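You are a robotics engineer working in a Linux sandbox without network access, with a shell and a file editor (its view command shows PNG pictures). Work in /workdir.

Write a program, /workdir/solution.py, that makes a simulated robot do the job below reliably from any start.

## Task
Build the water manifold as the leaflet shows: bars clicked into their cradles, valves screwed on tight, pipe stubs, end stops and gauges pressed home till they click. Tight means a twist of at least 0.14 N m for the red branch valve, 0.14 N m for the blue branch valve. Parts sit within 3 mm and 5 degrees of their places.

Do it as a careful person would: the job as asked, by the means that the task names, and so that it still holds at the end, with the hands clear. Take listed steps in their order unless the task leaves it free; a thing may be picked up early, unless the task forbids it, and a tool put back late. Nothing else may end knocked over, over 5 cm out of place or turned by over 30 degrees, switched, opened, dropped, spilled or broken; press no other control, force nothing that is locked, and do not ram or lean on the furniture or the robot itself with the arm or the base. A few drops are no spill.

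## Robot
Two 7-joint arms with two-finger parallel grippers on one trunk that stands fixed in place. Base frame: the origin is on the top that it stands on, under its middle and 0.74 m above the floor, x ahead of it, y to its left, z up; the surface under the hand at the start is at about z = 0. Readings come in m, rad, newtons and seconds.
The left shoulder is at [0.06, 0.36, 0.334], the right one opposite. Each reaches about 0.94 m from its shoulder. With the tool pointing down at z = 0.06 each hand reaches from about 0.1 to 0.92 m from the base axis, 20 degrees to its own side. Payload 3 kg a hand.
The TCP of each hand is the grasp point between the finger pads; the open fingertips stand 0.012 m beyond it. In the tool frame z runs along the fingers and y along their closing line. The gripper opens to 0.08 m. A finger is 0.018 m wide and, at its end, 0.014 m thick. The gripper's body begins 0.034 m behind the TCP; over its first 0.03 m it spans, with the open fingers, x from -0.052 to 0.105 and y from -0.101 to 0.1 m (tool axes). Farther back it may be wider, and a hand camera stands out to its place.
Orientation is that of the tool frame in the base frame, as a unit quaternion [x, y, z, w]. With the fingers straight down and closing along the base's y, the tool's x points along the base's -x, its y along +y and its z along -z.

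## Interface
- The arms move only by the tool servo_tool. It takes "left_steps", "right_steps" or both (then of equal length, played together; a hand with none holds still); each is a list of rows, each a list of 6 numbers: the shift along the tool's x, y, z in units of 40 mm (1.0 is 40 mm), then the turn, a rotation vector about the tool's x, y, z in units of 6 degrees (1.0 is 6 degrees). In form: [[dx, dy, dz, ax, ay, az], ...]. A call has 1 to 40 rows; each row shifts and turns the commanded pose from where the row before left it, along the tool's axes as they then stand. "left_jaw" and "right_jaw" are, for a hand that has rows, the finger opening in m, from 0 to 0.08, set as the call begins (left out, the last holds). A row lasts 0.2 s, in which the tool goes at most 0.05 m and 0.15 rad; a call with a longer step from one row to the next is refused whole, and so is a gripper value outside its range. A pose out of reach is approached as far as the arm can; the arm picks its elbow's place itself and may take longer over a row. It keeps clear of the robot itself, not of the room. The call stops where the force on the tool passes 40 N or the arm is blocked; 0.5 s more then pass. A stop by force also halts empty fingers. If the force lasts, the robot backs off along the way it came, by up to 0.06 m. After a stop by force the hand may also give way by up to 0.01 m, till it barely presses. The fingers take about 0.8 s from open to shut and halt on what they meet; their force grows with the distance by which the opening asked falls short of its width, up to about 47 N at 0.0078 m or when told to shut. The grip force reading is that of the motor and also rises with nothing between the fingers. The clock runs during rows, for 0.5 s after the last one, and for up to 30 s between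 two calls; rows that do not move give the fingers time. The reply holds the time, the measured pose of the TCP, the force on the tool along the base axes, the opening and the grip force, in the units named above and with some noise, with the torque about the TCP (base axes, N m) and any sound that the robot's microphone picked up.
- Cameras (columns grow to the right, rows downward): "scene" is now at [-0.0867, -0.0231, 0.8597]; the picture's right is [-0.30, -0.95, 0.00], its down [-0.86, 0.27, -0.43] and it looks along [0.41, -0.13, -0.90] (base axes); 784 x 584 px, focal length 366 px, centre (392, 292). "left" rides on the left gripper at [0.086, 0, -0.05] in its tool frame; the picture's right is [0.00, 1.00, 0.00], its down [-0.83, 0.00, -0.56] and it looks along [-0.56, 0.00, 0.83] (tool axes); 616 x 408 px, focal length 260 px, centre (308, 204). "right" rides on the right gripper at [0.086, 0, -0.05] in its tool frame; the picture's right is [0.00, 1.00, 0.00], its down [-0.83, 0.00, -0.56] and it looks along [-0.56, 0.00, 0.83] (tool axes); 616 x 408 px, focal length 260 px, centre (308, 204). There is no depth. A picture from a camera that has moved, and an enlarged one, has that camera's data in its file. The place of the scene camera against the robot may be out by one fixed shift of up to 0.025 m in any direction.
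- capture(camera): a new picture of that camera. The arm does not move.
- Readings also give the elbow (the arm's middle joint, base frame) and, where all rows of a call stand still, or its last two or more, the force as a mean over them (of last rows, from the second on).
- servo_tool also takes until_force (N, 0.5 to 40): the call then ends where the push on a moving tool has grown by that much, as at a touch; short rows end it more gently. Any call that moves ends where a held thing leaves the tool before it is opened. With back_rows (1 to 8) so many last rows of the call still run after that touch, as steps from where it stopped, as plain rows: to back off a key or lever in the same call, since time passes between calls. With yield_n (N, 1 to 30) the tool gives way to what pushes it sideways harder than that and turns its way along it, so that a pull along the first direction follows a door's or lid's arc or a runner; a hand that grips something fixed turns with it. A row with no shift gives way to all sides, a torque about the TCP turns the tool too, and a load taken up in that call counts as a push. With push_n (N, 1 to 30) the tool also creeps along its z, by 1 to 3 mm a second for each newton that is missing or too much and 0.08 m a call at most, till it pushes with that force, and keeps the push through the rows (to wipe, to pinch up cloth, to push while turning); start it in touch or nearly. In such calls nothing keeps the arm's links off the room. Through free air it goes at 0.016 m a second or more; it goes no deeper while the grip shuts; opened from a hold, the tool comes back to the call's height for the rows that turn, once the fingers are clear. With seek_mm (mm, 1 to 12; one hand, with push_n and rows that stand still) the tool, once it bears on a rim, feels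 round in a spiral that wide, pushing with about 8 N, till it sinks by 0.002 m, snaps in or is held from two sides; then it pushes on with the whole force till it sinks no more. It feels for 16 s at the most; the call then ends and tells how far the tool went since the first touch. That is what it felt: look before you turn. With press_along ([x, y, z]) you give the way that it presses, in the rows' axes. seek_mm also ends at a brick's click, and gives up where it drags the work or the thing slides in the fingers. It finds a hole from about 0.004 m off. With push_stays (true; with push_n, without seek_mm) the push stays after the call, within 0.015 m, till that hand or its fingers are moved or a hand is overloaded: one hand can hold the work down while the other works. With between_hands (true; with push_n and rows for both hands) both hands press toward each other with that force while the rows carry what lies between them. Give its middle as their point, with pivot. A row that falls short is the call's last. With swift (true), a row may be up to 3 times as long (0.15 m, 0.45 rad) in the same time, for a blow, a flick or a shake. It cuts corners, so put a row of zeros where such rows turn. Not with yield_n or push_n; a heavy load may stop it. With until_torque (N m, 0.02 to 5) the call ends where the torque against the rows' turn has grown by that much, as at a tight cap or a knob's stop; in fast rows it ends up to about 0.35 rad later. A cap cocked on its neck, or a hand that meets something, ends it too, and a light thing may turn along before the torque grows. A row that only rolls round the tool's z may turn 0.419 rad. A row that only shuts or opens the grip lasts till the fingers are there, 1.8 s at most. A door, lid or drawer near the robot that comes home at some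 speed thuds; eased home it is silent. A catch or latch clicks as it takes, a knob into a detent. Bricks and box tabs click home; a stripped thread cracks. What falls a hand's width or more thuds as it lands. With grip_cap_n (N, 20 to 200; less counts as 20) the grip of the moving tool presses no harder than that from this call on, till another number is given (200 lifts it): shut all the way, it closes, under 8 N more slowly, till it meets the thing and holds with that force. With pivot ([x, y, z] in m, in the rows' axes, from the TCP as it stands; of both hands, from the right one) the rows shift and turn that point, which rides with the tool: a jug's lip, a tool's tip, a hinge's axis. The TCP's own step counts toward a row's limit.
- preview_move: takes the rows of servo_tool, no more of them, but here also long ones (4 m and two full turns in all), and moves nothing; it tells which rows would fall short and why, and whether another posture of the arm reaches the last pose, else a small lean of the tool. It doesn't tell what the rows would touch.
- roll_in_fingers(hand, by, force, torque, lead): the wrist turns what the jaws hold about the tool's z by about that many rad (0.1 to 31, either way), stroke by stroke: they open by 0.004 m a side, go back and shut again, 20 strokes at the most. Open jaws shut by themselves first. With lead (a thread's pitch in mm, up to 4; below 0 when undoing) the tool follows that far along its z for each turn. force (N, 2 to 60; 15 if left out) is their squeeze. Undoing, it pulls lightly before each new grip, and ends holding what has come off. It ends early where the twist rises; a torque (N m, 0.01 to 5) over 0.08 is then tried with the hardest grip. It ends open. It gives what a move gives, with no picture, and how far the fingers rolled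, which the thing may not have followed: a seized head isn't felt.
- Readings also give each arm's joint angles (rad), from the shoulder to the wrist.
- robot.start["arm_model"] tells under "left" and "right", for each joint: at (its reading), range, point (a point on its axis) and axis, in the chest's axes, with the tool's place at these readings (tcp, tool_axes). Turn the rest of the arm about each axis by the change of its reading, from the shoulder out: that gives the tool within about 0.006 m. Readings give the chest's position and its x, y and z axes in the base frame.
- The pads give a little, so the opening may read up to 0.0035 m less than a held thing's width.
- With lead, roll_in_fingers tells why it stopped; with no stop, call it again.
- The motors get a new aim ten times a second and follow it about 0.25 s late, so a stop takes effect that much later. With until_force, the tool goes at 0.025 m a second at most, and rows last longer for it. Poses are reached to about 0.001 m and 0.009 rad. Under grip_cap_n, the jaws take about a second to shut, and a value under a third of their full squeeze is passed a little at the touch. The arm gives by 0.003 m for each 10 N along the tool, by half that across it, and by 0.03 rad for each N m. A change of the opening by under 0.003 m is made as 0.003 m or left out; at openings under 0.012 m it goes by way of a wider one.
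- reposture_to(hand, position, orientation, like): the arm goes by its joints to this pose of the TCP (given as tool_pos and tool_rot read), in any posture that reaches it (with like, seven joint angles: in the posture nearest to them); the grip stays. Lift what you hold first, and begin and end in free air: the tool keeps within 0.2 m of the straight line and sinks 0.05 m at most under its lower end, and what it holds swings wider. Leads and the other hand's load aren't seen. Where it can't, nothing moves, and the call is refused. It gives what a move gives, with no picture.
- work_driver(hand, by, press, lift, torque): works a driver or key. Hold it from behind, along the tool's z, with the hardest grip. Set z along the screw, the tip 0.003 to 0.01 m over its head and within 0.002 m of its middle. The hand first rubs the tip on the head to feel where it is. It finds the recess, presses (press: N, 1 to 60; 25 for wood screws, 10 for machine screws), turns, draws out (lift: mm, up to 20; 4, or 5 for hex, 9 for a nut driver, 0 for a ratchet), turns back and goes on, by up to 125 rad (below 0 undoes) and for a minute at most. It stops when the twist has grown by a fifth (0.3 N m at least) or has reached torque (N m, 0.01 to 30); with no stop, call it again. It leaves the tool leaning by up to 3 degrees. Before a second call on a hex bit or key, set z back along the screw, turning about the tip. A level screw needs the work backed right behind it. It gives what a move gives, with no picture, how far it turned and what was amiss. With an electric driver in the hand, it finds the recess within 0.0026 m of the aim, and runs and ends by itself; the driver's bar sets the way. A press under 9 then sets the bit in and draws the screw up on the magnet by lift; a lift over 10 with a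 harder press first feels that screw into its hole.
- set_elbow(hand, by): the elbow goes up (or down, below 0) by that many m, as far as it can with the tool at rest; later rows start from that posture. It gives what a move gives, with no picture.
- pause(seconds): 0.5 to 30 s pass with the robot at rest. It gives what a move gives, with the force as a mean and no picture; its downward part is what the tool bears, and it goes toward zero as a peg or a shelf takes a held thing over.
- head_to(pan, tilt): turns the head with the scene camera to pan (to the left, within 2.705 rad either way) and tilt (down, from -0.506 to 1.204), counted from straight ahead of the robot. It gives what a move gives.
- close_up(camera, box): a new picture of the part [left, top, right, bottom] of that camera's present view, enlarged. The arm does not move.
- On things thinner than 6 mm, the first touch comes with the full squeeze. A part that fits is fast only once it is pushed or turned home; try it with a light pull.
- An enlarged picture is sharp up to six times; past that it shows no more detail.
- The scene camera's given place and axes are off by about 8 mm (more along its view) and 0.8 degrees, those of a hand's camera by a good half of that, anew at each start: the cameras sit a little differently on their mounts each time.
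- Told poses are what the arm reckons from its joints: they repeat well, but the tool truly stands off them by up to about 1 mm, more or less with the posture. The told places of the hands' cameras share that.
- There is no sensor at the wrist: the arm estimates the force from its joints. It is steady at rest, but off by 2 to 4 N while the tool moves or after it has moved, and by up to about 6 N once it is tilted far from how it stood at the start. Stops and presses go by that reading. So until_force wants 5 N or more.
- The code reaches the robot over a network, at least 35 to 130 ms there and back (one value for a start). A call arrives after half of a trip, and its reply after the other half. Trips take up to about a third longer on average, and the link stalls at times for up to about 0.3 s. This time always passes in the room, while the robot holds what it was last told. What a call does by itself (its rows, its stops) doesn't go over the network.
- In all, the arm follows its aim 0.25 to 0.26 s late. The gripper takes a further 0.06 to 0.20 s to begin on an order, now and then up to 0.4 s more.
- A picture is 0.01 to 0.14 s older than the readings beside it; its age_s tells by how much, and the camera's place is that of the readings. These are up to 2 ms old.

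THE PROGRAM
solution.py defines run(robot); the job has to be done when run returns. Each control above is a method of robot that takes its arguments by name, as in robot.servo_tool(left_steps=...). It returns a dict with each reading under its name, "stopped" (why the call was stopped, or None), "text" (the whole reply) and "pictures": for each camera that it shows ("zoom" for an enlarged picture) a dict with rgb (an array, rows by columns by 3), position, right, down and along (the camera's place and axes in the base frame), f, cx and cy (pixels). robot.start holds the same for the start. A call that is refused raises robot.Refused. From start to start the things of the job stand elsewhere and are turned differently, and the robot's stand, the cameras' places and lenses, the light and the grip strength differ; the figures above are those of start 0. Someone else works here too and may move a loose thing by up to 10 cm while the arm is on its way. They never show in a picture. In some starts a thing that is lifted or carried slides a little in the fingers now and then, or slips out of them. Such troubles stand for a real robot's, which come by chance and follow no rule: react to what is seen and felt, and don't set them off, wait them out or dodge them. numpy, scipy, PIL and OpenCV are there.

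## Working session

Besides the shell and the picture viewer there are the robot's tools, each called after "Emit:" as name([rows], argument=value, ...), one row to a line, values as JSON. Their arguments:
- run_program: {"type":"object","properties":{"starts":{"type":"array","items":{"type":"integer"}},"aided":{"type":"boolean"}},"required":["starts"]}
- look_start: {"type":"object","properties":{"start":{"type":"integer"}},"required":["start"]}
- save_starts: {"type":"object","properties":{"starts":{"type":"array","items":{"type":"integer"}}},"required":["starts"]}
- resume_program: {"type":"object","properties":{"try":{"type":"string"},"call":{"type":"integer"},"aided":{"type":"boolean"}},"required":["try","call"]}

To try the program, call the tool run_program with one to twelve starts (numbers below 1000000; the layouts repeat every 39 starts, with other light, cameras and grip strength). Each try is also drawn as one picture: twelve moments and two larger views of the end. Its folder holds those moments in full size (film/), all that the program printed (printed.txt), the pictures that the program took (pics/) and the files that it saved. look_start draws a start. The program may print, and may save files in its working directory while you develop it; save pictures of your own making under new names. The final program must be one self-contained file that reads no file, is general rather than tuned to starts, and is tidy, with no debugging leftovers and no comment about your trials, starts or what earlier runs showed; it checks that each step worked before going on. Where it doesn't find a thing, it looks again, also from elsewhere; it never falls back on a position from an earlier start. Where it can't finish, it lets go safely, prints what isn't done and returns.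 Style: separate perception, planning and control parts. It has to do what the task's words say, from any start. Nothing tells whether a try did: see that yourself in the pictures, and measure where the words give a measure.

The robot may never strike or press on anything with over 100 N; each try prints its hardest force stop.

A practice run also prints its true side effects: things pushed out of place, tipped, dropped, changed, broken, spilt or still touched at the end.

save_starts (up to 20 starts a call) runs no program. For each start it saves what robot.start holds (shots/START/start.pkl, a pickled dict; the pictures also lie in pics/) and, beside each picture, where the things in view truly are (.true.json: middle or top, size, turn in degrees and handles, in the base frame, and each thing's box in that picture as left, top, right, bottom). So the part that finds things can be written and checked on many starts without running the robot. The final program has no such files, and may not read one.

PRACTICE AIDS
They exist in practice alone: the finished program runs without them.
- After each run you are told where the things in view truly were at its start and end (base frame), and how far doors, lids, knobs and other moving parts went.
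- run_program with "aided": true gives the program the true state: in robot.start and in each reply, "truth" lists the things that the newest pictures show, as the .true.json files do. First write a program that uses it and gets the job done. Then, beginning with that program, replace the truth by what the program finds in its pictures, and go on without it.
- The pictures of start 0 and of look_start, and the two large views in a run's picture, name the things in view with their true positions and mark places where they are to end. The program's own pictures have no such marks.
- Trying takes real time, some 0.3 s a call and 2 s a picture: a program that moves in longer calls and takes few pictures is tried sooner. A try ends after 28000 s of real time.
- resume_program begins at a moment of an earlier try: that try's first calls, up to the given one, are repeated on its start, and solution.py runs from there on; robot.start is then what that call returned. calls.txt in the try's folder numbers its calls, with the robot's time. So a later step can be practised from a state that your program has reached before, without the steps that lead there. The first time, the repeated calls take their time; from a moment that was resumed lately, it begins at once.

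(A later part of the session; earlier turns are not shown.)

```bash
cd /workdir && cat src/00_head.py src/10_solids.py src/12_parts.py src/20_view.py
```

```text
"""Builds the water manifold of the leaflet with a two-armed robot."""
import functools
import itertools
from collections import Counter
from dataclasses import dataclass, replace

import cv2
import numpy as np
from scipy.spatial import ConvexHull, KDTree
from scipy.spatial.transform import Rotation

MM = 0.001
DEG = np.pi / 180
HANDS = ("left", "right")
EX, EY, EZ = np.eye(3)
ALL_ROUND = np.arange(24) * 15 * DEG


def other(hand):
    return HANDS[hand == "left"]


# ======================================================================================
# Geometry
# ======================================================================================

def without(things, thing):
    return [t for t in things if t is not thing]


def unit(v):
    v = np.asarray(v, float)
    return v / np.maximum(np.linalg.norm(v, axis=-1, keepdims=True), 1e-12)


def wrap(angle):
    return (angle + np.pi) % (2 * np.pi) - np.pi


def rot(axis, angle):
    """Rotation matrices about one unit axis, for one angle or an array of them."""
    k = np.array([[0, -axis[2], axis[1]], [axis[2], 0, -axis[0]], [-axis[1], axis[0], 0]])
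    a = np.asarray(angle, float)[..., None, None]
    return np.eye(3) + np.sin(a) * k + (1 - np.cos(a)) * (k @ k)


def frame(R=np.eye(3), p=(0, 0, 0)):
    """4 x 4 poses from rotations and positions."""
    R, p = np.asarray(R, float), np.asarray(p, float)
    T = np.zeros(np.broadcast_shapes(R.shape[:-2], p.shape[:-1]) + (4, 4))
    T[..., :3, :3], T[..., :3, 3], T[..., 3, 3] = R, p, 1
    return T


def shift(x=0.0, y=0.0, z=0.0):
    return frame(p=(x, y, z))


def spin(axis, angle, point=(0, 0, 0)):
    """Poses that turn about the line through a point."""
    R = rot(axis, angle)
    return frame(R, np.asarray(point, float) - R @ np.asarray(point, float))


def turn_onto(u, v):
    """The least turn that brings one direction onto another."""
    return spin(unit(np.cross(u, v)), np.arccos(np.clip(unit(u) @ unit(v), -1, 1)))


def twist(v):
    """The pose of a small step: three shifts and a rotation vector."""
    return frame(Rotation.from_rotvec(v[3:]).as_matrix(), v[:3])


def inverse(T):
    Rt = np.swapaxes(T[..., :3, :3], -1, -2)
    return frame(Rt, -(Rt @ T[..., :3, 3:])[..., 0])


def carry(T, points):
    """Points (n x 3, or a single one) moved by one pose or a stack of poses."""
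    points = np.asarray(points, float)
    if points.ndim == 1:
        return T[..., :3, :3] @ points + T[..., :3, 3]
    return points @ np.swapaxes(T[..., :3, :3], -1, -2) + T[..., None, :3, 3]


def rotvec(R):
    return Rotation.from_matrix(R).as_rotvec()


def gap(A, B):
    """Distance and angle between two poses."""
    return np.linalg.norm(A[:3, 3] - B[:3, 3]), np.linalg.norm(rotvec(A[:3, :3].T @ B[:3, :3]))


def between(A, B, n):
    """n poses on the straight way from A to B, the last being B."""
    s = np.arange(1, n + 1)[:, None] / n
    turn = Rotation.from_rotvec(s * rotvec(A[:3, :3].T @ B[:3, :3])).as_matrix()
    return frame(A[:3, :3] @ turn, A[:3, 3] + s * (B[:3, 3] - A[:3, 3]))


def within(points, area, margin=0.0):
    """Whether points lie over an area, given by two corners, and this far from its edge."""
    xy = np.asarray(points)[..., :2]
    return ((xy > np.add(area[0], margin)) & (xy < np.subtract(area[1], margin))).all(-1)


def heading(v):
    return np.arctan2(v[1], v[0])


def flat(angle):
    return np.array([np.cos(angle), np.sin(angle), 0.0])


def pointing_down(yaw):
    """Tool axes with the fingers straight down; the hand camera looks toward the yaw."""
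    return rot(EZ, yaw) @ np.diag([-1.0, 1.0, -1.0])


def raised(T, height):
    return shift(z=height) @ T


# ======================================================================================
# Shapes (built in mm, kept in m)
# ======================================================================================

BENCH, WOOD, BRASS, RED, BLUE, WHITE, GREY = range(7)
ANY = 7  # a surface whose colour tells nothing


class Solid:
    """A convex body of one colour."""

    def __init__(self, colour, corners):
        self.colour, self.corners = colour, np.asarray(corners, float) * MM
        hull = ConvexHull(self.corners)
        self.planes = np.unique(hull.equations.round(7) + 0.0, axis=0)
        self.faces = self.corners[hull.simplices]

    def surface(self, spacing):
        """Points all over the surface, those on the rims of the faces first."""
        rims, inside = [self.corners], []
        for face in self.faces:
            n = int(np.linalg.norm(face - np.roll(face, 1, 0), axis=1).max() / spacing) + 2
            i, j = np.triu_indices(n + 1)
            weights = np.c_[i, j - i, n - j] / n
            rims.append(weights[weights.min(1) == 0] @ face)
            inside.append(weights[weights.min(1) > 0] @ face)
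        return np.concatenate(rims + inside)


def box(colour, x, y, z, pose=np.eye(4)):
    return Solid(colour, carry(pose, list(itertools.product(x, y, z))))


def lathe(colour, profile, sides=24, pose=np.eye(4)):
    """A body of revolution about z from (radius, z) pairs."""
    a = np.arange(sides) * 2 * np.pi / sides
    rings = [np.stack([r * np.cos(a), r * np.sin(a), np.full(sides, z)], -1) for r, z in profile]
    return Solid(colour, carry(pose, np.concatenate(rings)))


def rod(colour, radius, z0, z1, sides=24, pose=np.eye(4)):
    return lathe(colour, [(radius, z0), (radius, z1)], sides, pose)


class Shape:
    """A set of solids that move together."""

    def __init__(self, solids, spacing=4 * MM):
        self.solids, self.spacing = solids, spacing
        self.colours = np.array([s.colour for s in solids])
        self.corners = np.concatenate([s.corners for s in solids])
        self.middle = (self.corners.min(0) + self.corners.max(0)) / 2
        self.radius = np.linalg.norm(self.corners - self.middle, axis=1).max()
        most = max(len(s.planes) for s in solids)
        self.planes = np.array([np.resize(s.planes, (most, 4)) for s in solids])

    def points(self):
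        """Evenly spread points of the surface."""
        points = np.concatenate([s.surface(self.spacing) for s in self.solids])
        return points[np.unique(np.floor(points / self.spacing), axis=0, return_index=True)[1]]

    def cores(self):
        """Points well inside the solids."""
        return np.concatenate([0.3 * s.corners[::1 + len(s.corners) // 12] + 0.7 * s.corners.mean(0)
                               for s in self.solids])

    def distance(self, points):
        """How far points in the shape's frame lie outside it; near its edges this errs low."""
        heights = self.planes[..., :3] @ points.T + self.planes[..., 3:]
        return heights.max(1).min(0)

    def hit(self, origin, rays):
        """Distance along each unit ray to each solid, inf where it misses."""
        slope = self.planes[..., :3] @ rays.T
        height = (self.planes[..., :3] @ origin + self.planes[..., 3])[..., None]
        t = -height / np.where(np.abs(slope) < 1e-9, 1e-9, slope)
        enter = np.where(slope < -1e-9, t, -np.inf).max(1)
        leave = np.where(slope < -1e-9, np.inf, t).min(1)
        return np.where((enter < leave) & (enter > 0), enter, np.inf).T


# ======================================================================================
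# The things of the job
# ======================================================================================

ROWS = {RED: -47.3 * MM, BLUE: 47.3 * MM}  # the bars' places across the board
BOARD_TOP, CRADLE_FLOOR = 12 * MM, 20 * MM
STUD_PITCH = 80 * MM
BAR_TOP, STUD_TOP, VALVE_TOP = 28 * MM, 40 * MM, 58 * MM
# A valve's neck has eight sides and its foot six; each has a corner at the lever.
NECK_FLATS, FOOT_FLATS = 45 * DEG, 60 * DEG
NECK_WIDTH = 22.9 * MM  # across its flats, as the gripper reads it
RACK_HOLES, RACK_FLOOR, RACK_TOP = (-60 * MM, 0.0, 60 * MM), 5 * MM, 25 * MM
LENGTHS = {"short stub": 70 * MM, "long stub": 100 * MM}
PARTS = Counter({("end stop", BRASS): 4, ("gauge", WHITE): 2, **{
    (kind, colour): count for colour in ROWS for kind, count in
    (("bar", 1), ("valve", 3), ("short stub", 2), ("long stub", 1))}})
ROUND = ("short stub", "long stub", "end stop", "gauge")
ON_SIDE = spin(EY, np.pi / 2)  # lays a thing's z along x


def board_shape():
    solids = [box(WOOD, (-88.3, 88.3), (-150, 150), (0, 12))]
    for (colour, x), end in itertools.product(ROWS.items(), (1, -1)):
        at = shift(x / MM)
        solids += [box(colour, (-19, 19), (end * 90.8, end * 120.4), (12, 19.5), at),
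                   box(colour, (-19, 19), (end * 116, end * 120.4), (19.5, 30.3), at)]
        solids += [box(colour, (side * 14.8, side * 19), (end * 90.8, end * 116), (19.5, 35), at) for side in (1, -1)]
    return Shape(solids, 5 * MM)


def bar_shape(colour):
    ends = (-114, -50, -30, 30, 50, 114)
    corner = ((14, 11.5), (13.3, 13.3), (11.5, 14))
    section = [(side * y, 14 + up * z) for y, z in corner for side in (1, -1) for up in (1, -1)]
    solids = [Solid(colour if k % 2 else BRASS, [(x, y, z) for x in ends[k:k + 2] for y, z in section])
              for k in range(5)]
    return Shape(solids + [rod(BRASS, 10.25, 28, 40, 16, shift(x)) for x in (-80, 0, 80)])


def valve_shape(colour):
    """The lever stands out along x."""
    return Shape([rod(BRASS, 16.17, 0, 14, 6), rod(BRASS, 12.9, 14, 39), rod(BRASS, 12, 39, 53.3),
                  rod(colour, 12.6, 53.3, 58), rod(BRASS, 9.6, 57, 58.1),
                  rod(ANY, 8, 57.5, 58.2, 12), rod(ANY, 10.5, -0.05, 1, 12),
                  rod(BRASS, 4.2, 12, 18, 8, shift(z=28) @ ON_SIDE),
                  Solid(colour, [(x, y * (5 - cut), 28 + z * (15.3 - cut)) for x, cut in
                                 ((18, 1.2), (19.3, 0), (22.9, 0), (24.2, 1.2)) for y in (1, -1) for z in (1, -1)])])


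def socket():
    """The open end of an end stop or a gauge: its dark ring, its rim and its bore."""
    return [rod(ANY, 12.4, 0, 3.5), rod(BRASS, 12, -0.03, 0.5), rod(BRASS, 8, -0.06, 0.5, 12)]


def leaflet_shape():
    """The card, which faces -x, and the room that its easel takes."""
    card = box(WHITE, (0, 1), (-214, 214), (0, 306), shift(z=2) @ spin(EY, 30 * DEG))
    easel = Solid(ANY, [(x, y, z) for x, z in ((2, 0), (155, 265), (170, 0)) for y in (-212, 212)])
    return Shape([card, easel], 8 * MM)


def arm_foot_shape():
    """The fixed foot of an arm with the column above it, a little larger than it is."""
    plate = [(x, side * y, z) for x, y in ((78, 20), (60, 55), (10, 83), (-60, 100), (-160, 66))
             for side in (1, -1) for z in (0, 25)]
    hood = lathe(ANY, [(74, 0), (74, 60), (64, 145)], 16).corners / MM
    back = [(-130, 55, 115), (-130, -55, 115)]
    return Shape([Solid(ANY, np.r_[plate, hood, back]), rod(ANY, 63, 145, 250, 16)], 7 * MM)


def mast_shape():
    """The post of the scene camera, with room for its head."""
    neck = Solid(ANY, [(x, y, z) for front, z in ((42, 70), (16, 220)) for x in (-170, front) for y in (-40, 40)])
    return Shape([rod(ANY, 54, 0, 70, 12), neck, box(ANY, (-170, 20), (-40, 40), (220, 700)),
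                  box(ANY, (-200, 40), (-130, 130), (700, 960))], 12 * MM)


@functools.cache
def shape_of(kind, colour):
    if kind in LENGTHS:
        length = LENGTHS[kind] / MM
        bores = [rod(ANY, 6, -0.02, 1, 12), rod(ANY, 6, length - 1, length + 0.02, 12)]
        return Shape([rod(colour, 8, 0, length)] + bores, 3 * MM)
    return {"board": board_shape,
            "leaflet": leaflet_shape,
            "arm foot": arm_foot_shape,
            "mast": mast_shape,
            "clutter": lambda: Shape([box(ANY, (-60, 840), (-950, 950), (105, 110))], 25 * MM),
            "back of the bench": lambda: Shape([Solid(ANY, [(x, y, z) for y in (-620, 620) for x, z in
                                                            ((500, 110), (590, 275), (840, 275))])], 25 * MM),
            "bar": lambda: bar_shape(colour),
            "valve": lambda: valve_shape(colour),
            "rack": lambda: Shape([box(WOOD, (-85.3, 85.3), (-22.8, 22.8), (0, 24.5))]),
            "end stop": lambda: Shape(socket() + [lathe(BRASS, [(12.3, 3.5), (12.4, 22.5), (10.2, 25)])]),
            "gauge": lambda: Shape(socket() + [rod(BRASS, 12.2, 3.5, 25), rod(GREY, 19.5, 24.9, 26),
                                               rod(ANY, 20.9, 25, 39), rod(WHITE, 20.5, 39, 40)])}[kind]()


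@dataclass
class Rest:
    """A way to rest on the bench, with the turns in which it is worth trying."""
    pose: np.ndarray
    yaws: np.ndarray


@functools.cache
def rest_poses(kind):
    def resting(turn, turns=2 * np.pi, step=15 * DEG):
        shape = shape_of(kind, RED)
        x, y, _ = carry(turn, shape.middle)
        return Rest(shift(-x, -y, -carry(turn, shape.corners)[:, 2].min()) @ turn, np.arange(0, turns - 1e-6, step))
    upright, over = np.eye(4), spin(EX, np.pi)
    if kind == "bar":
        return [resting(upright, np.pi, 4 * DEG), resting(spin(EX, np.pi / 2), step=4 * DEG)]
    if kind == "valve":
        return [resting(upright, step=30 * DEG), resting(over, step=30 * DEG)] + [
            resting(ON_SIDE @ spin(EZ, roll * DEG)) for roll in (90, -90, 150, -150, 60, -60, 0)]
    if kind in LENGTHS:
        return [resting(ON_SIDE, np.pi, 8 * DEG), resting(upright, DEG)]
    if kind in ("end stop", "gauge"):
        tilt = spin(EY, -19 * DEG if kind == "gauge" else 0)
        return [resting(upright, DEG), resting(over, DEG), resting(tilt @ ON_SIDE, step=20 * DEG)]
    return [resting(upright, np.pi, 5 * DEG) if kind == "rack" else resting(upright, step=6 * DEG)]


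@dataclass(eq=False)
class Thing:
    """Something in the room, with its pose in the base frame."""
    kind: str
    colour: int
    pose: np.ndarray
    shape: Shape = None

    def __post_init__(self):
        self.shape = self.shape or shape_of(self.kind, self.colour)

    def __str__(self):
        return {RED: "red ", BLUE: "blue "}.get(self.colour, "") + self.kind

    @property
    def middle(self):
        return carry(self.pose, self.shape.middle)

    @property
    def axis(self):
        return self.pose[:3, 2]

    @property
    def points(self):
        return carry(self.pose, self.shape.points)

    @property
    def racked(self):
        return self.kind in LENGTHS and self.axis[2] > 0.9 and self.pose[2, 3] > RACK_FLOOR / 2


@functools.cache
def hand_shape(opening_mm):
    """The gripper in the tool's frame: two fingers, body, box and camera."""
    solids = []
    for side in (1, -1):
        def finger(profile):
            return Solid(ANY, [(x * half, side * (opening_mm / 2 + y), z) for half, y, z in profile for x in (1, -1)])
        solids += [finger([(9, y, z) for y in (0, 14.3) for z in (-6, 12)]),
                   finger([(9.5, 4, -6), (9.5, 15.5, -2), (10.5, 26.5, -20), (10.5, 26.5, -34), (10.5, 9, -34)])]
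    return Shape(solids + [box(ANY, (-21, 21), (-104, 104), (-112, -34)), box(ANY, (-53, -21), (-17, 17), (-82, -44)),
                           box(ANY, (21, 80), (-6, 6), (-100, -68)),
                           box(ANY, (-13, 13), (-15, 15), (-13, 13), shift(93, 0, -66) @ spin(EY, -34 * DEG))])


# ======================================================================================
# Perception: pictures
# ======================================================================================

BENCH_CHROMA = np.array([-0.113, -0.064])  # the grey-green top in white light


def soft(x):
    return np.clip(0.5 + x, 0, 1)


def chroma(rgb):
    """Log ratios of red and blue to green, and the smoothed picture."""
    smooth = cv2.GaussianBlur(rgb.astype(np.float32), (0, 0), 0.8)
    log = np.log(smooth + 6)
    return log[..., ::2] - log[..., 1:2], smooth


def colour_cast(views, middle):
    """How far off its usual chroma some views show the bench top, which is most of what lies round a place."""
    x, y = np.meshgrid(np.linspace(-0.2, 0.2, 40), np.linspace(-0.42, 0.42, 80))
    points, seen = np.stack([x + middle[0], y + middle[1], 0 * x], -1), []
    for view in views:
        u, v = view.project(points[view.shows(points) & view.steep(points)]).round().astype(int).T
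        seen.append(chroma(view.rgb)[0][v, u])
    seen = np.concatenate(seen)
    off = np.linalg.norm(seen - np.median(seen, 0), axis=1)
    return np.median(seen[off <= np.median(off)], 0) - BENCH_CHROMA


def classify(rgb, cast):
    """The share of each colour class in each pixel; glare may be brass as well as wood."""
    ratios, smooth = chroma(rgb)
    (r, b), level = np.moveaxis(ratios - np.float32(cast), -1, 0), smooth.mean(-1) + 6
    glare = soft((smooth[..., :2].min(-1) - 228) / 20)
    share = np.zeros((7,) + r.shape, np.float32)
    rest = np.ones_like(r)
    for colour, evidence in ((RED, (r + 0.3 * b - 0.32) / 0.16), (BLUE, (b - 0.5 * r - 0.36) / 0.2),
                             (BRASS, (0.5 * r - b - 0.45 * np.maximum(r, 0) - 0.43) / 0.1),
                             (BENCH, (-r - 0.6 * b - 0.07 - 0.4 * glare) / 0.06), (WOOD, (r - b - 0.17) / 0.1)):
        share[colour] = rest * soft(evidence)
        rest = rest - share[colour]
    share[BRASS] += glare * share[WOOD]
    small = [cv2.resize(m, None, fx=0.125, fy=0.125, interpolation=cv2.INTER_AREA)
             for m in (share[BENCH] * level, share[BENCH])]
    lit, weight = (cv2.GaussianBlur(m, (0, 0), len(m) / 8) + 0.02 * m.mean() for m in small)
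    bench = cv2.resize((lit + 0.01) / (weight + 1e-4), r.shape[::-1])
    share[WHITE] = rest * np.maximum(soft((level / bench - 1.2) / 0.4), glare)
    share[GREY] = rest - share[WHITE]
    return share


class View:
    """A picture, with the pose of its camera."""

    def __init__(self, picture, pose, cast):
        self.pose = pose
        self.f, self.centre = picture["f"], np.array([picture["cx"], picture["cy"]]) - 0.5
        self.rgb = picture["rgb"]
        self.share = (255 * classify(self.rgb, cast)).clip(0, 255).round().astype(np.uint8)
        self.size = np.array(self.rgb.shape[1::-1])
        self.screen = np.full(self.rgb.shape[:2], np.inf, np.float32)

    @property
    def eye(self):
        return self.pose[:3, 3]

    def local(self, points):
        return (np.asarray(points) - self.eye) @ self.pose[:3, :3]

    def project(self, points):
        p = self.local(points)
        return p[..., :2] / np.maximum(p[..., 2:], 0.005) * self.f + self.centre

    def rays(self, pixels):
        xy = (np.asarray(pixels) - self.centre) / self.f
        return unit(np.concatenate([xy, np.ones_like(xy[..., :1])], -1) @ self.pose[:3, :3].T)

    def contains(self, pixels, border=0):
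        return ((pixels >= border) & (pixels <= self.size - 1 - border)).all(-1)

    def mask_robot(self, fingers, balls):
        """Notes where the hand's own fingers and other parts of the robot hide the room."""
        self.screen[:] = np.inf
        depths = self.local(balls[:, :3])[:, 2]
        for k in np.argsort(-depths):
            if depths[k] > balls[k, 3] + 0.02:
                cv2.circle(self.screen, self.project(balls[k, :3]).astype(int).tolist(),
                           int(balls[k, 3] * self.f / depths[k]), float(np.linalg.norm(balls[k, :3] - self.eye)), -1)
        for corners in fingers:
            ring = cv2.convexHull(self.project(corners).astype(np.int32))
            cv2.fillConvexPoly(self.screen, ring, 0.0)
            cv2.polylines(self.screen, [ring], True, 0.0, int(0.03 * self.f))

    def shows(self, points, border=0):
        """Whether points lie in the picture with nothing of the robot before them."""
        pixels = self.project(points)
        u, v = np.moveaxis(np.clip(pixels.round(), 0, self.size - 1).astype(int), -1, 0)
        return self.contains(pixels, border) & (self.screen[v, u] > np.linalg.norm(points - self.eye, axis=-1))

    def steep(self, points, least=0.4):
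        """Whether the camera looks down on points steeply enough to tell where they lie."""
        return unit(self.eye - points)[..., 2] > least

    def true_to_colour(self, thing):
        """Whether a thing is seen from high enough for its colours to count; at a flat angle they fade."""
        return self.steep(thing.middle, 0.62)

    def sample(self, pixels):
        """Colour shares at an array (n x m x 2) of pixel places."""
        where = np.ascontiguousarray(pixels, np.float32)
        return np.stack([cv2.remap(layer, where, None, cv2.INTER_LINEAR, borderMode=cv2.BORDER_REPLICATE)
                         for layer in self.share], -1) / np.float32(255)

    def trace(self, pixels, things):
        """What each pixel meets first: distance, index of the thing (-1: none), solid, colour."""
        rays = self.rays(pixels)
        depth = np.full(len(rays), np.inf)
        owner, solid = np.full((2, len(rays)), -1)
        colour = np.full(len(rays), BENCH)
        for k, thing in enumerate(things):
            to_middle = thing.middle - self.eye
            near = np.flatnonzero(to_middle @ to_middle - (rays @ to_middle) ** 2 < thing.shape.radius ** 2)
            if len(near):
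                t = thing.shape.hit(carry(inverse(thing.pose), self.eye), rays[near] @ thing.pose[:3, :3])
                first = t.min(1) < depth[near]
                near, t = near[first], t[first]
                depth[near], owner[near], solid[near] = t.min(1), k, t.argmin(1)
                colour[near] = thing.shape.colours[solid[near]]
        return depth, owner, solid, colour
```

```bash
cd /workdir && cat src/24_fit.py src/30_scene.py
```

```text
# ======================================================================================
# Perception: fitting shapes to the colour edges of pictures
# ======================================================================================

FROM_AFAR = np.array([12, 8, 5, 3, 1.5, 0.8]) * MM  # how far off borders are sought, round by round


def outline(view, thing, others, count=260):
    """Visible colour borders of a thing: points, their normals in the picture, inner colours."""
    starts, ends, solids = [], [], []
    for k, solid in enumerate(thing.shape.solids):
        corners = carry(thing.pose, solid.corners)
        if solid.colour != ANY and view.local(corners)[:, 2].min() > 0.01:
            ring = corners[cv2.convexHull(view.project(corners).astype(np.float32), returnPoints=False)[:, 0]]
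            starts.append(ring), ends.append(np.roll(ring, -1, 0)), solids.append(np.full(len(ring), k))
    if not starts:
        return np.zeros((0, 3)), np.zeros((0, 2)), np.zeros(0, int)
    starts, ends, solids = np.concatenate(starts), np.concatenate(ends), np.concatenate(solids)
    step = view.project(ends) - view.project(starts)
    length = np.linalg.norm(step, axis=1) + 1e-9
    total = np.cumsum(length)
    along = np.arange(1, total[-1], max(total[-1] / (2 * count), 2.0))
    edge = np.searchsorted(total, along)
    points = ends[edge] - (ends - starts)[edge] * ((total[edge] - along) / length[edge])[:, None]
    normals = unit(step[edge, ::-1] * [1, -1])
    pixels = view.project(points)
    keep = view.shows(points, 4)
    points, normals, pixels, solids = points[keep], normals[keep], pixels[keep], solids[edge][keep]
    things = [thing] + [o for o in others if o is not thing]
    n = len(points)
    depth, owner, solid, colour = view.trace(
        np.concatenate([pixels - 0.7 * normals, pixels + 0.7 * normals, pixels + 3 * normals]), things)
    inner, outer, beyond = colour[:n], colour[n:2 * n], colour[2 * n:]
    covered = (owner[n:2 * n] > 0) & (depth[n:2 * n] < depth[:n] - 2 * MM)
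    keep = (owner[:n] == 0) & (solid[:n] == solids) & (inner != outer) & (inner != beyond) & ~covered
    return points[keep], normals[keep], inner[keep]


def edge_offsets(view, points, normals, inner, reach):
    """How far along its normal each border really lies (pixels), and how clear it is (0..1)."""
    span = max(reach * view.f / np.median(view.local(points)[:, 2]), 3.0)
    steps = np.linspace(-1.25 * span, 1.25 * span, 2 * int(min(1.25 * span, 30) + 1) + 1)
    profile = view.sample(view.project(points)[:, None] + steps[:, None] * normals[:, None])
    profile = np.take_along_axis(profile, inner[:, None, None], 2)[..., 0]
    fall = profile[:, :-1] - profile[:, 1:]
    places = (steps[:-1] + steps[1:]) / 2
    wide = cv2.boxFilter(fall, -1, (5, 1), normalize=False, borderType=cv2.BORDER_CONSTANT)
    best = (wide * (1 - 0.5 * (places / span) ** 2)).argmax(1)
    window = np.maximum(fall, 0) * (np.abs(np.arange(len(places)) - best[:, None]) <= 3) + 1e-9
    return (window * places).sum(1) / window.sum(1), wide[np.arange(len(best)), best].clip(0, 1)


def edge_terms(view, thing, others, reach):
    """Least-squares terms of a thing's borders: misfit (m), weight, and its slope in a base twist."""
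    points, normals, inner = outline(view, thing, others)
    if len(points) < 6:
        return np.zeros(0), np.zeros(0), np.zeros((0, 6))
    offsets, clear = edge_offsets(view, points, normals, inner, reach)
    p = view.local(points)
    misfit = offsets * p[:, 2] / view.f
    across = np.c_[normals, -(normals * p[:, :2]).sum(1) / p[:, 2]] @ view.pose[:3, :3].T
    scale = max(0.35 * reach, 0.8 * np.median(p[:, 2]) / view.f)
    weight = soft((clear - 0.4) / 0.4) / (1 + (misfit / scale) ** 2) ** 2
    return misfit, weight, np.c_[across, np.cross(points, across)]


def twist_basis(anchor):
    """Matrix that turns a twist in the anchor's frame into a twist in the base frame."""
    R, p = anchor[:3, :3], anchor[:3, 3]
    return np.block([[R, np.cross(p, R.T).T], [np.zeros((3, 3)), R]])


def fit(thing, views, others, anchor, spread, reaches=(6 * MM, 3 * MM, 1.5 * MM, 0.8 * MM)):
    """Moves a thing till its borders lie on those of the pictures; gives the share that does.

    `spread` tells how far it is expected to shift along and turn about the anchor's axes.
    """
    start, spread = thing.pose, np.r_[spread, 0.4 * MM]  # the last unknown lets all borders swell alike
    state, support = np.zeros(7), 0.0
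    for reach in reaches:
        for _ in range(2):
            terms = [edge_terms(view, thing, others, reach) for view in views]
            misfit, weight, slope = (np.concatenate(t) for t in zip(*terms))
            if len(misfit) < 6:
                return 0.0
            basis = twist_basis(anchor @ frame(p=state[:3]))
            J = np.c_[slope @ basis, np.ones(len(misfit))] * spread
            w = weight / (0.25 * reach) ** 2 * min(1.0, 40 / len(misfit))
            scaled = np.divide(state, spread, out=np.zeros(7), where=spread > 0)
            H, g = J.T @ (J * w[:, None]) + np.eye(7), J.T @ (w * (misfit - state[6])) - scaled
            state += spread * np.linalg.solve(H, g)
            thing.pose = anchor @ twist(state[:6]) @ inverse(anchor) @ start
            support = float((weight > 0.03).mean())
    return support


def fit_on_bench(thing, views, others, reaches=(6 * MM, 3 * MM, 1.5 * MM)):
    """Fits a thing that can only slide and turn on a level surface."""
    round_ = thing.kind in ROUND and abs(thing.axis[2]) > 0.99
    spread = (0.01, 0.01, 0, 0, 0, 0 if round_ else 0.2)
    return fit(thing, views, others, frame(p=thing.middle), spread, reaches)


def fit_freely(thing, views, others):
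    """Fits a thing that may lie anyhow to views from several sides."""
    return fit(thing, views, others, frame(p=thing.middle), (0.01, 0.01, 0.01, 0.3, 0.3, 0.3), FROM_AFAR)


def fit_in_hand(thing, tool, width, views, others):
    """Fits a held thing, which may have slid or turned between the pads; gives the share of borders found."""
    closing = tool[:3, 1]
    along = unit(np.cross(np.cross(closing, thing.axis if abs(thing.axis @ closing) < 0.7 else tool[:3, 2]), closing))
    anchor = frame(np.c_[np.cross(closing, along), closing, along], tool[:3, 3])
    by_stud = thing.kind == "bar" and width < BAR_TOP - 4 * MM
    by_flats = thing.kind == "valve" and width < NECK_WIDTH + 0.45 * MM
    if by_flats:  # the pads tell how it is turned, better than any picture
        thing.pose = thing.pose @ spin(EZ, heading(closing @ thing.pose[:3, :3]) % NECK_FLATS - NECK_FLATS / 2)
    swivels = np.array([0, 17, -17] if by_stud or (thing.kind == "valve" and not by_flats) else [0]) * DEG
    droops = np.array([0, 20, -20, 40, -40, 58, -58] if by_stud else [0]) * DEG
    roll, start = 0.15 if swivels.any() else 0.01 * (thing.kind == "bar"), thing.pose
    tilt = 0.01 if thing.kind in ("end stop", "gauge") else 0.15  # these are too squat for a tilt to show
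    best = fit(thing, views, others, anchor, (1 * MM, 0.5 * MM, 0.7 * MM, 0.002, 0.004, roll))
    for swivel, droop in itertools.product(swivels, droops):
        slip = spin(closing, droop, tool[:3, 3]) @ spin(along, swivel, tool[:3, 3])
        slipped = Thing(thing.kind, thing.colour, slip @ start)
        support = fit(slipped, views, others, anchor, (4 * MM, 1 * MM, 5 * MM, 0.01, tilt, roll), FROM_AFAR)
        if support > best + 0.05:
            thing.pose, best = slipped.pose, support
    return best


# Borders of light and dark at a finger's pad (mm, y from its face): two ends, a count, and the way to the dark side.
PAD_BORDERS = [((8.75, 9.45, -4.5), (8.75, 9.35, 9), 16, -EY), ((8.75, 1.5, 10.55), (8.75, 8.5, 10.55), 6, -EZ),
               ((8.75, 10.5, 10.55), (8.75, 13, 10.55), 3, EZ), ((-8.75, 1.5, -5.95), (-8.75, 7.5, -5.95), 6, EZ)]


def fit_to_fingers(pictures, opening, on_tool):
    """Shifts a hand camera's pose on the tool till the fingers' pads lie where its pictures show them."""
    grey = np.mean([picture["rgb"].mean(-1) for picture in pictures], axis=0, dtype=np.float32)
    level, view = np.sqrt(cv2.GaussianBlur(grey, (0, 0), 0.8)), View(pictures[0], on_tool, (0, 0))
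    borders = [(side * (point * MM + opening / 2 * EY), side * dark) for a, b, count, dark in PAD_BORDERS
               for point in np.linspace(a, b, count) for side in np.array([(1, 1, 1), (1, -1, 1)])]
    points, darker = np.swapaxes(borders, 0, 1)
    best = np.zeros(3)
    for step, count in ((1 * MM, 15), (0.3 * MM, 5), (0.08 * MM, 5)):
        tries = best + step * np.array(list(itertools.product(range(-count, count + 1), repeat=3)))
        light, dark = (cv2.remap(level, view.project(points + side * max(step, 0.25 * MM) * darker - tries[:, None])
                                 .astype(np.float32), None, cv2.INTER_LINEAR) for side in (-1, 1))
        best = tries[(light - dark).sum(1).argmax()]
    return shift(*best) @ on_tool


def fit_to_board(views, board, on_tool):
    """Turns a hand camera's pose about the TCP till its views agree on the board, which is fitted too."""
    spread = np.array([0.01, 0.01, 0.01, 0.02, 0.02, 0.05, 0.4 * MM])  # the camera's turn, the board's move, a swell
    tools, start, state = [view.pose @ inverse(on_tool) for view in views], board.pose, np.zeros(7)
    for reach in np.repeat((12 * MM, 6 * MM, 3 * MM, 1.5 * MM), 3):
        H, g = np.eye(7), -state / spread
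        for view, tool in zip(views, tools):
            view.pose = tool @ twist(np.r_[0, 0, 0, state[:3]]) @ on_tool
            misfit, weight, slope = edge_terms(view, board, [], reach)
            J = np.c_[-slope @ twist_basis(tool)[:, 3:], slope @ twist_basis(board.pose)[:, [0, 1, 5]],
                      np.ones(len(slope))]
            w = weight / (0.25 * reach) ** 2 * 40 / max(len(misfit), 40)
            H, g = H + (J * spread).T @ (J * spread * w[:, None]), g + (J * spread).T @ (w * (misfit - state[6]))
        state = state + spread * np.linalg.solve(H, g)
        board.pose = start @ twist(np.r_[state[3:5], 0, 0, 0, state[5]])
    return twist(np.r_[0, 0, 0, state[:3]]) @ on_tool


# How well a seen colour (column) bears out an expected one (row).
LIKENESS = np.array([[1, -1, -1, -1, -1, -1, 0],
                     [-1, 1, 0, 0, 0, 0, 0],
                     [-1, 0, 1, -0.7, -1, -0.3, -0.2],
                     [-1, 0, -0.7, 1, -1, -0.5, -0.3],
                     [-1, -1, -1, -1, 1, -0.5, -0.3],
                     [-1, -1, -1, -1, -1, 1, 0.2],
                     [-1, 0, -0.7, -1, -1, 1, 1],
                     [0, 0, 0, 0, 0, 0, 0]], np.float32)
TELLING = np.array([0, 1, 1, 2.5, 2.5, 1, 1, 0], np.float32)  # the weight of each colour


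def agreement(thing, views, others):
    """How well the pictures bear a thing out (-1..1), and how much of it they show (m2, share).

    Where another thing of the same colour stands behind it, a picture tells nothing.
    """
    others, points = without(others, thing), thing.points[::5]
    score = area = shown = 0.0
    for view in views:
        pixels = view.project(np.r_[points, carry(thing.pose, thing.shape.corners)])
        in_frame = (view.contains(pixels[:len(points)]) & (view.local(points)[:, 2] > 0.01)).mean()
        if in_frame < 0.05:
            continue
        low, high = np.maximum(pixels.min(0), 0), np.minimum(pixels.max(0), view.size - 1)
        step = np.sqrt(np.prod(high - low) / 900)
        grid = np.stack(np.meshgrid(*(np.arange(a, b, step) for a, b in zip(low, high))), -1).reshape(-1, 2)
        depth, _, _, colour = view.trace(grid, [thing])
        on = TELLING[colour] > 0
        grid, depth, colour = grid[on], depth[on], colour[on]
        other_depth, _, _, other_colour = view.trace(grid, others)
        seen = view.shows(view.eye + view.rays(grid) * depth[:, None]) & (depth < other_depth)
        telling = seen & (colour != other_colour)
        if telling.any():
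            weight = (TELLING[colour] * (step * depth / view.f) ** 2)[telling]
            likeness = (view.sample(grid[None, telling])[0] * LIKENESS[colour[telling]]).sum(1).clip(-1, 1)
            score, area, shown = score + weight @ likeness, area + weight.sum(), max(shown, in_frame * seen.mean())
    return score / max(area, 1e-9), area, shown


# ======================================================================================
# Perception: what is known of the room
# ======================================================================================

class Camera:
    """A hand camera, with what has been learnt of its pose on the tool and of its colours."""

    def __init__(self, picture, tool):
        axes = Rotation.from_matrix(np.transpose([picture["right"], picture["down"], picture["along"]]))
        self.on_tool, self.cast = inverse(tool) @ frame(axes.as_matrix(), picture["position"]), np.zeros(2)

    def view(self, shot):
        view = View(shot.picture, shot.tool @ self.on_tool, self.cast)
        fingers = hand_shape(round(shot.opening / MM)).solids[:4]
        view.mask_robot([carry(shot.tool, finger.corners) for finger in fingers], shot.balls)
        return view

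    def calibrate(self, far, near, board):
        """Learns from fine shots of the bench and near shots of the board; gives the views of the former."""
        self.cast = colour_cast(map(self.view, far), board.middle)
        opening = np.mean([shot.opening for shot in far])
        self.on_tool = fit_to_fingers([shot.picture for shot in far], opening, self.on_tool)
        views = [self.view(shot) for shot in far + near]
        self.on_tool = fit_to_board(views, board, self.on_tool)
        return views[:len(far)]

    def overhead(self, place, yaws):
        """Tool poses that hold the camera at a place, looking straight down."""
        return frame(rot(EZ, yaws) @ np.diag([1.0, -1.0, -1.0]), place) @ inverse(self.on_tool)


@dataclass
class Shot:
    """A picture, with the pose and the opening of its hand, and the balls that cover the arms."""
    picture: dict
    tool: np.ndarray
    opening: float
    balls: np.ndarray


class Scene:
    """The things in the room: fixed ones, loose ones, and those mounted on the board."""

    def __init__(self, feet):
        self.fixed = [Thing("mast", ANY, np.eye(4))] + [Thing("arm foot", ANY, frame(p=foot)) for foot in feet]
        self.unseen = [Thing(kind, ANY, np.eye(4)) for kind in ("clutter", "back of the bench")]
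        self.board, self.loose, self.mounted = None, [], []
        self.bench = np.array([(-0.06, -0.42), (0.8, 0.42)])

    @property
    def things(self):
        return self.fixed + self.mounted + self.loose

    def set_board(self, board):
        self.board = board
        self.fixed.append(board)
        self.bench = board.pose[:2, 3] + np.array([(-0.375, -0.675), (0.515, 0.675)])

    def area(self, middle, reach):
        """The part of the bench round a place, or all of it."""
        return self.bench if middle is None else np.clip(middle[:2] + np.array([[-reach], [reach]]), *self.bench)

    def update(self, views, middle=None, reach=0.0, held=()):
        """Brings the loose things, or those round one place, up to date with new pictures."""
        def known():
            return self.things + list(held)

        def in_sight(thing):
            usable = [view for view in views if view.true_to_colour(thing)]
            return within(thing.middle, self.area(middle, reach)) and agreement(thing, usable, known())[2] > 0.4
        stubs = [t for t in self.loose if t.racked]
        former = [t for t in self.loose if not t.racked and in_sight(t)]
        self.loose = [t for t in self.loose if t not in former + stubs]
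        area = self.area(middle, reach + 0.12)
        self.loose += discover(views, [("rack", WOOD)], known() + stubs, area, [t for t in former if t.kind == "rack"])
        stubs = [stub for rack in self.loose if rack.kind == "rack" for stub in stubs_in(rack, views, known(), stubs)]
        former = [t for t in former if t.kind != "rack"]
        self.loose += [stub for colour in ROWS for stub in told_by_length(stubs, colour, views, known() + former)]
        self.loose += discover(views, list(PARTS), known(), area, former)

    def confirm(self, thing, views):
        """Fits one loose thing to new pictures, and tells whether they bear it out."""
        support = fit_on_bench(thing, views, self.things)
        if support > 0.35 and not any(view.true_to_colour(thing) for view in views):
            return True
        return merit(thing, views, self.things, 0.25) > 0

    def add_strays(self, views, middle=None, reach=0.0):
        """Seeks the missing parts on top of the other things, and among those of which too many have been seen."""
        for kind, colour in self.missing():
            counts = Counter((t.kind, t.colour) for t in self.things)
            doubted = [t for t in self.loose if 0 < PARTS[t.kind, t.colour] < counts[t.kind, t.colour]]
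            known = [t for t in self.things if t not in doubted]
            stray = kind in LENGTHS and find_leaning(kind, colour, views, known)
            stray = stray or find_stray(kind, colour, views, known, self.area(middle, reach))
            if stray:
                self.loose = [t for t in self.loose if t not in doubted or not overlap(t, stray)] + [stray]

    def missing(self):
        return PARTS - Counter((t.kind, t.colour) for t in self.things)

    def on_board(self, thing):
        return self.board.shape.distance(carry(inverse(self.board.pose), [(*thing.middle[:2], BOARD_TOP / 2)]))[0] < 0
```

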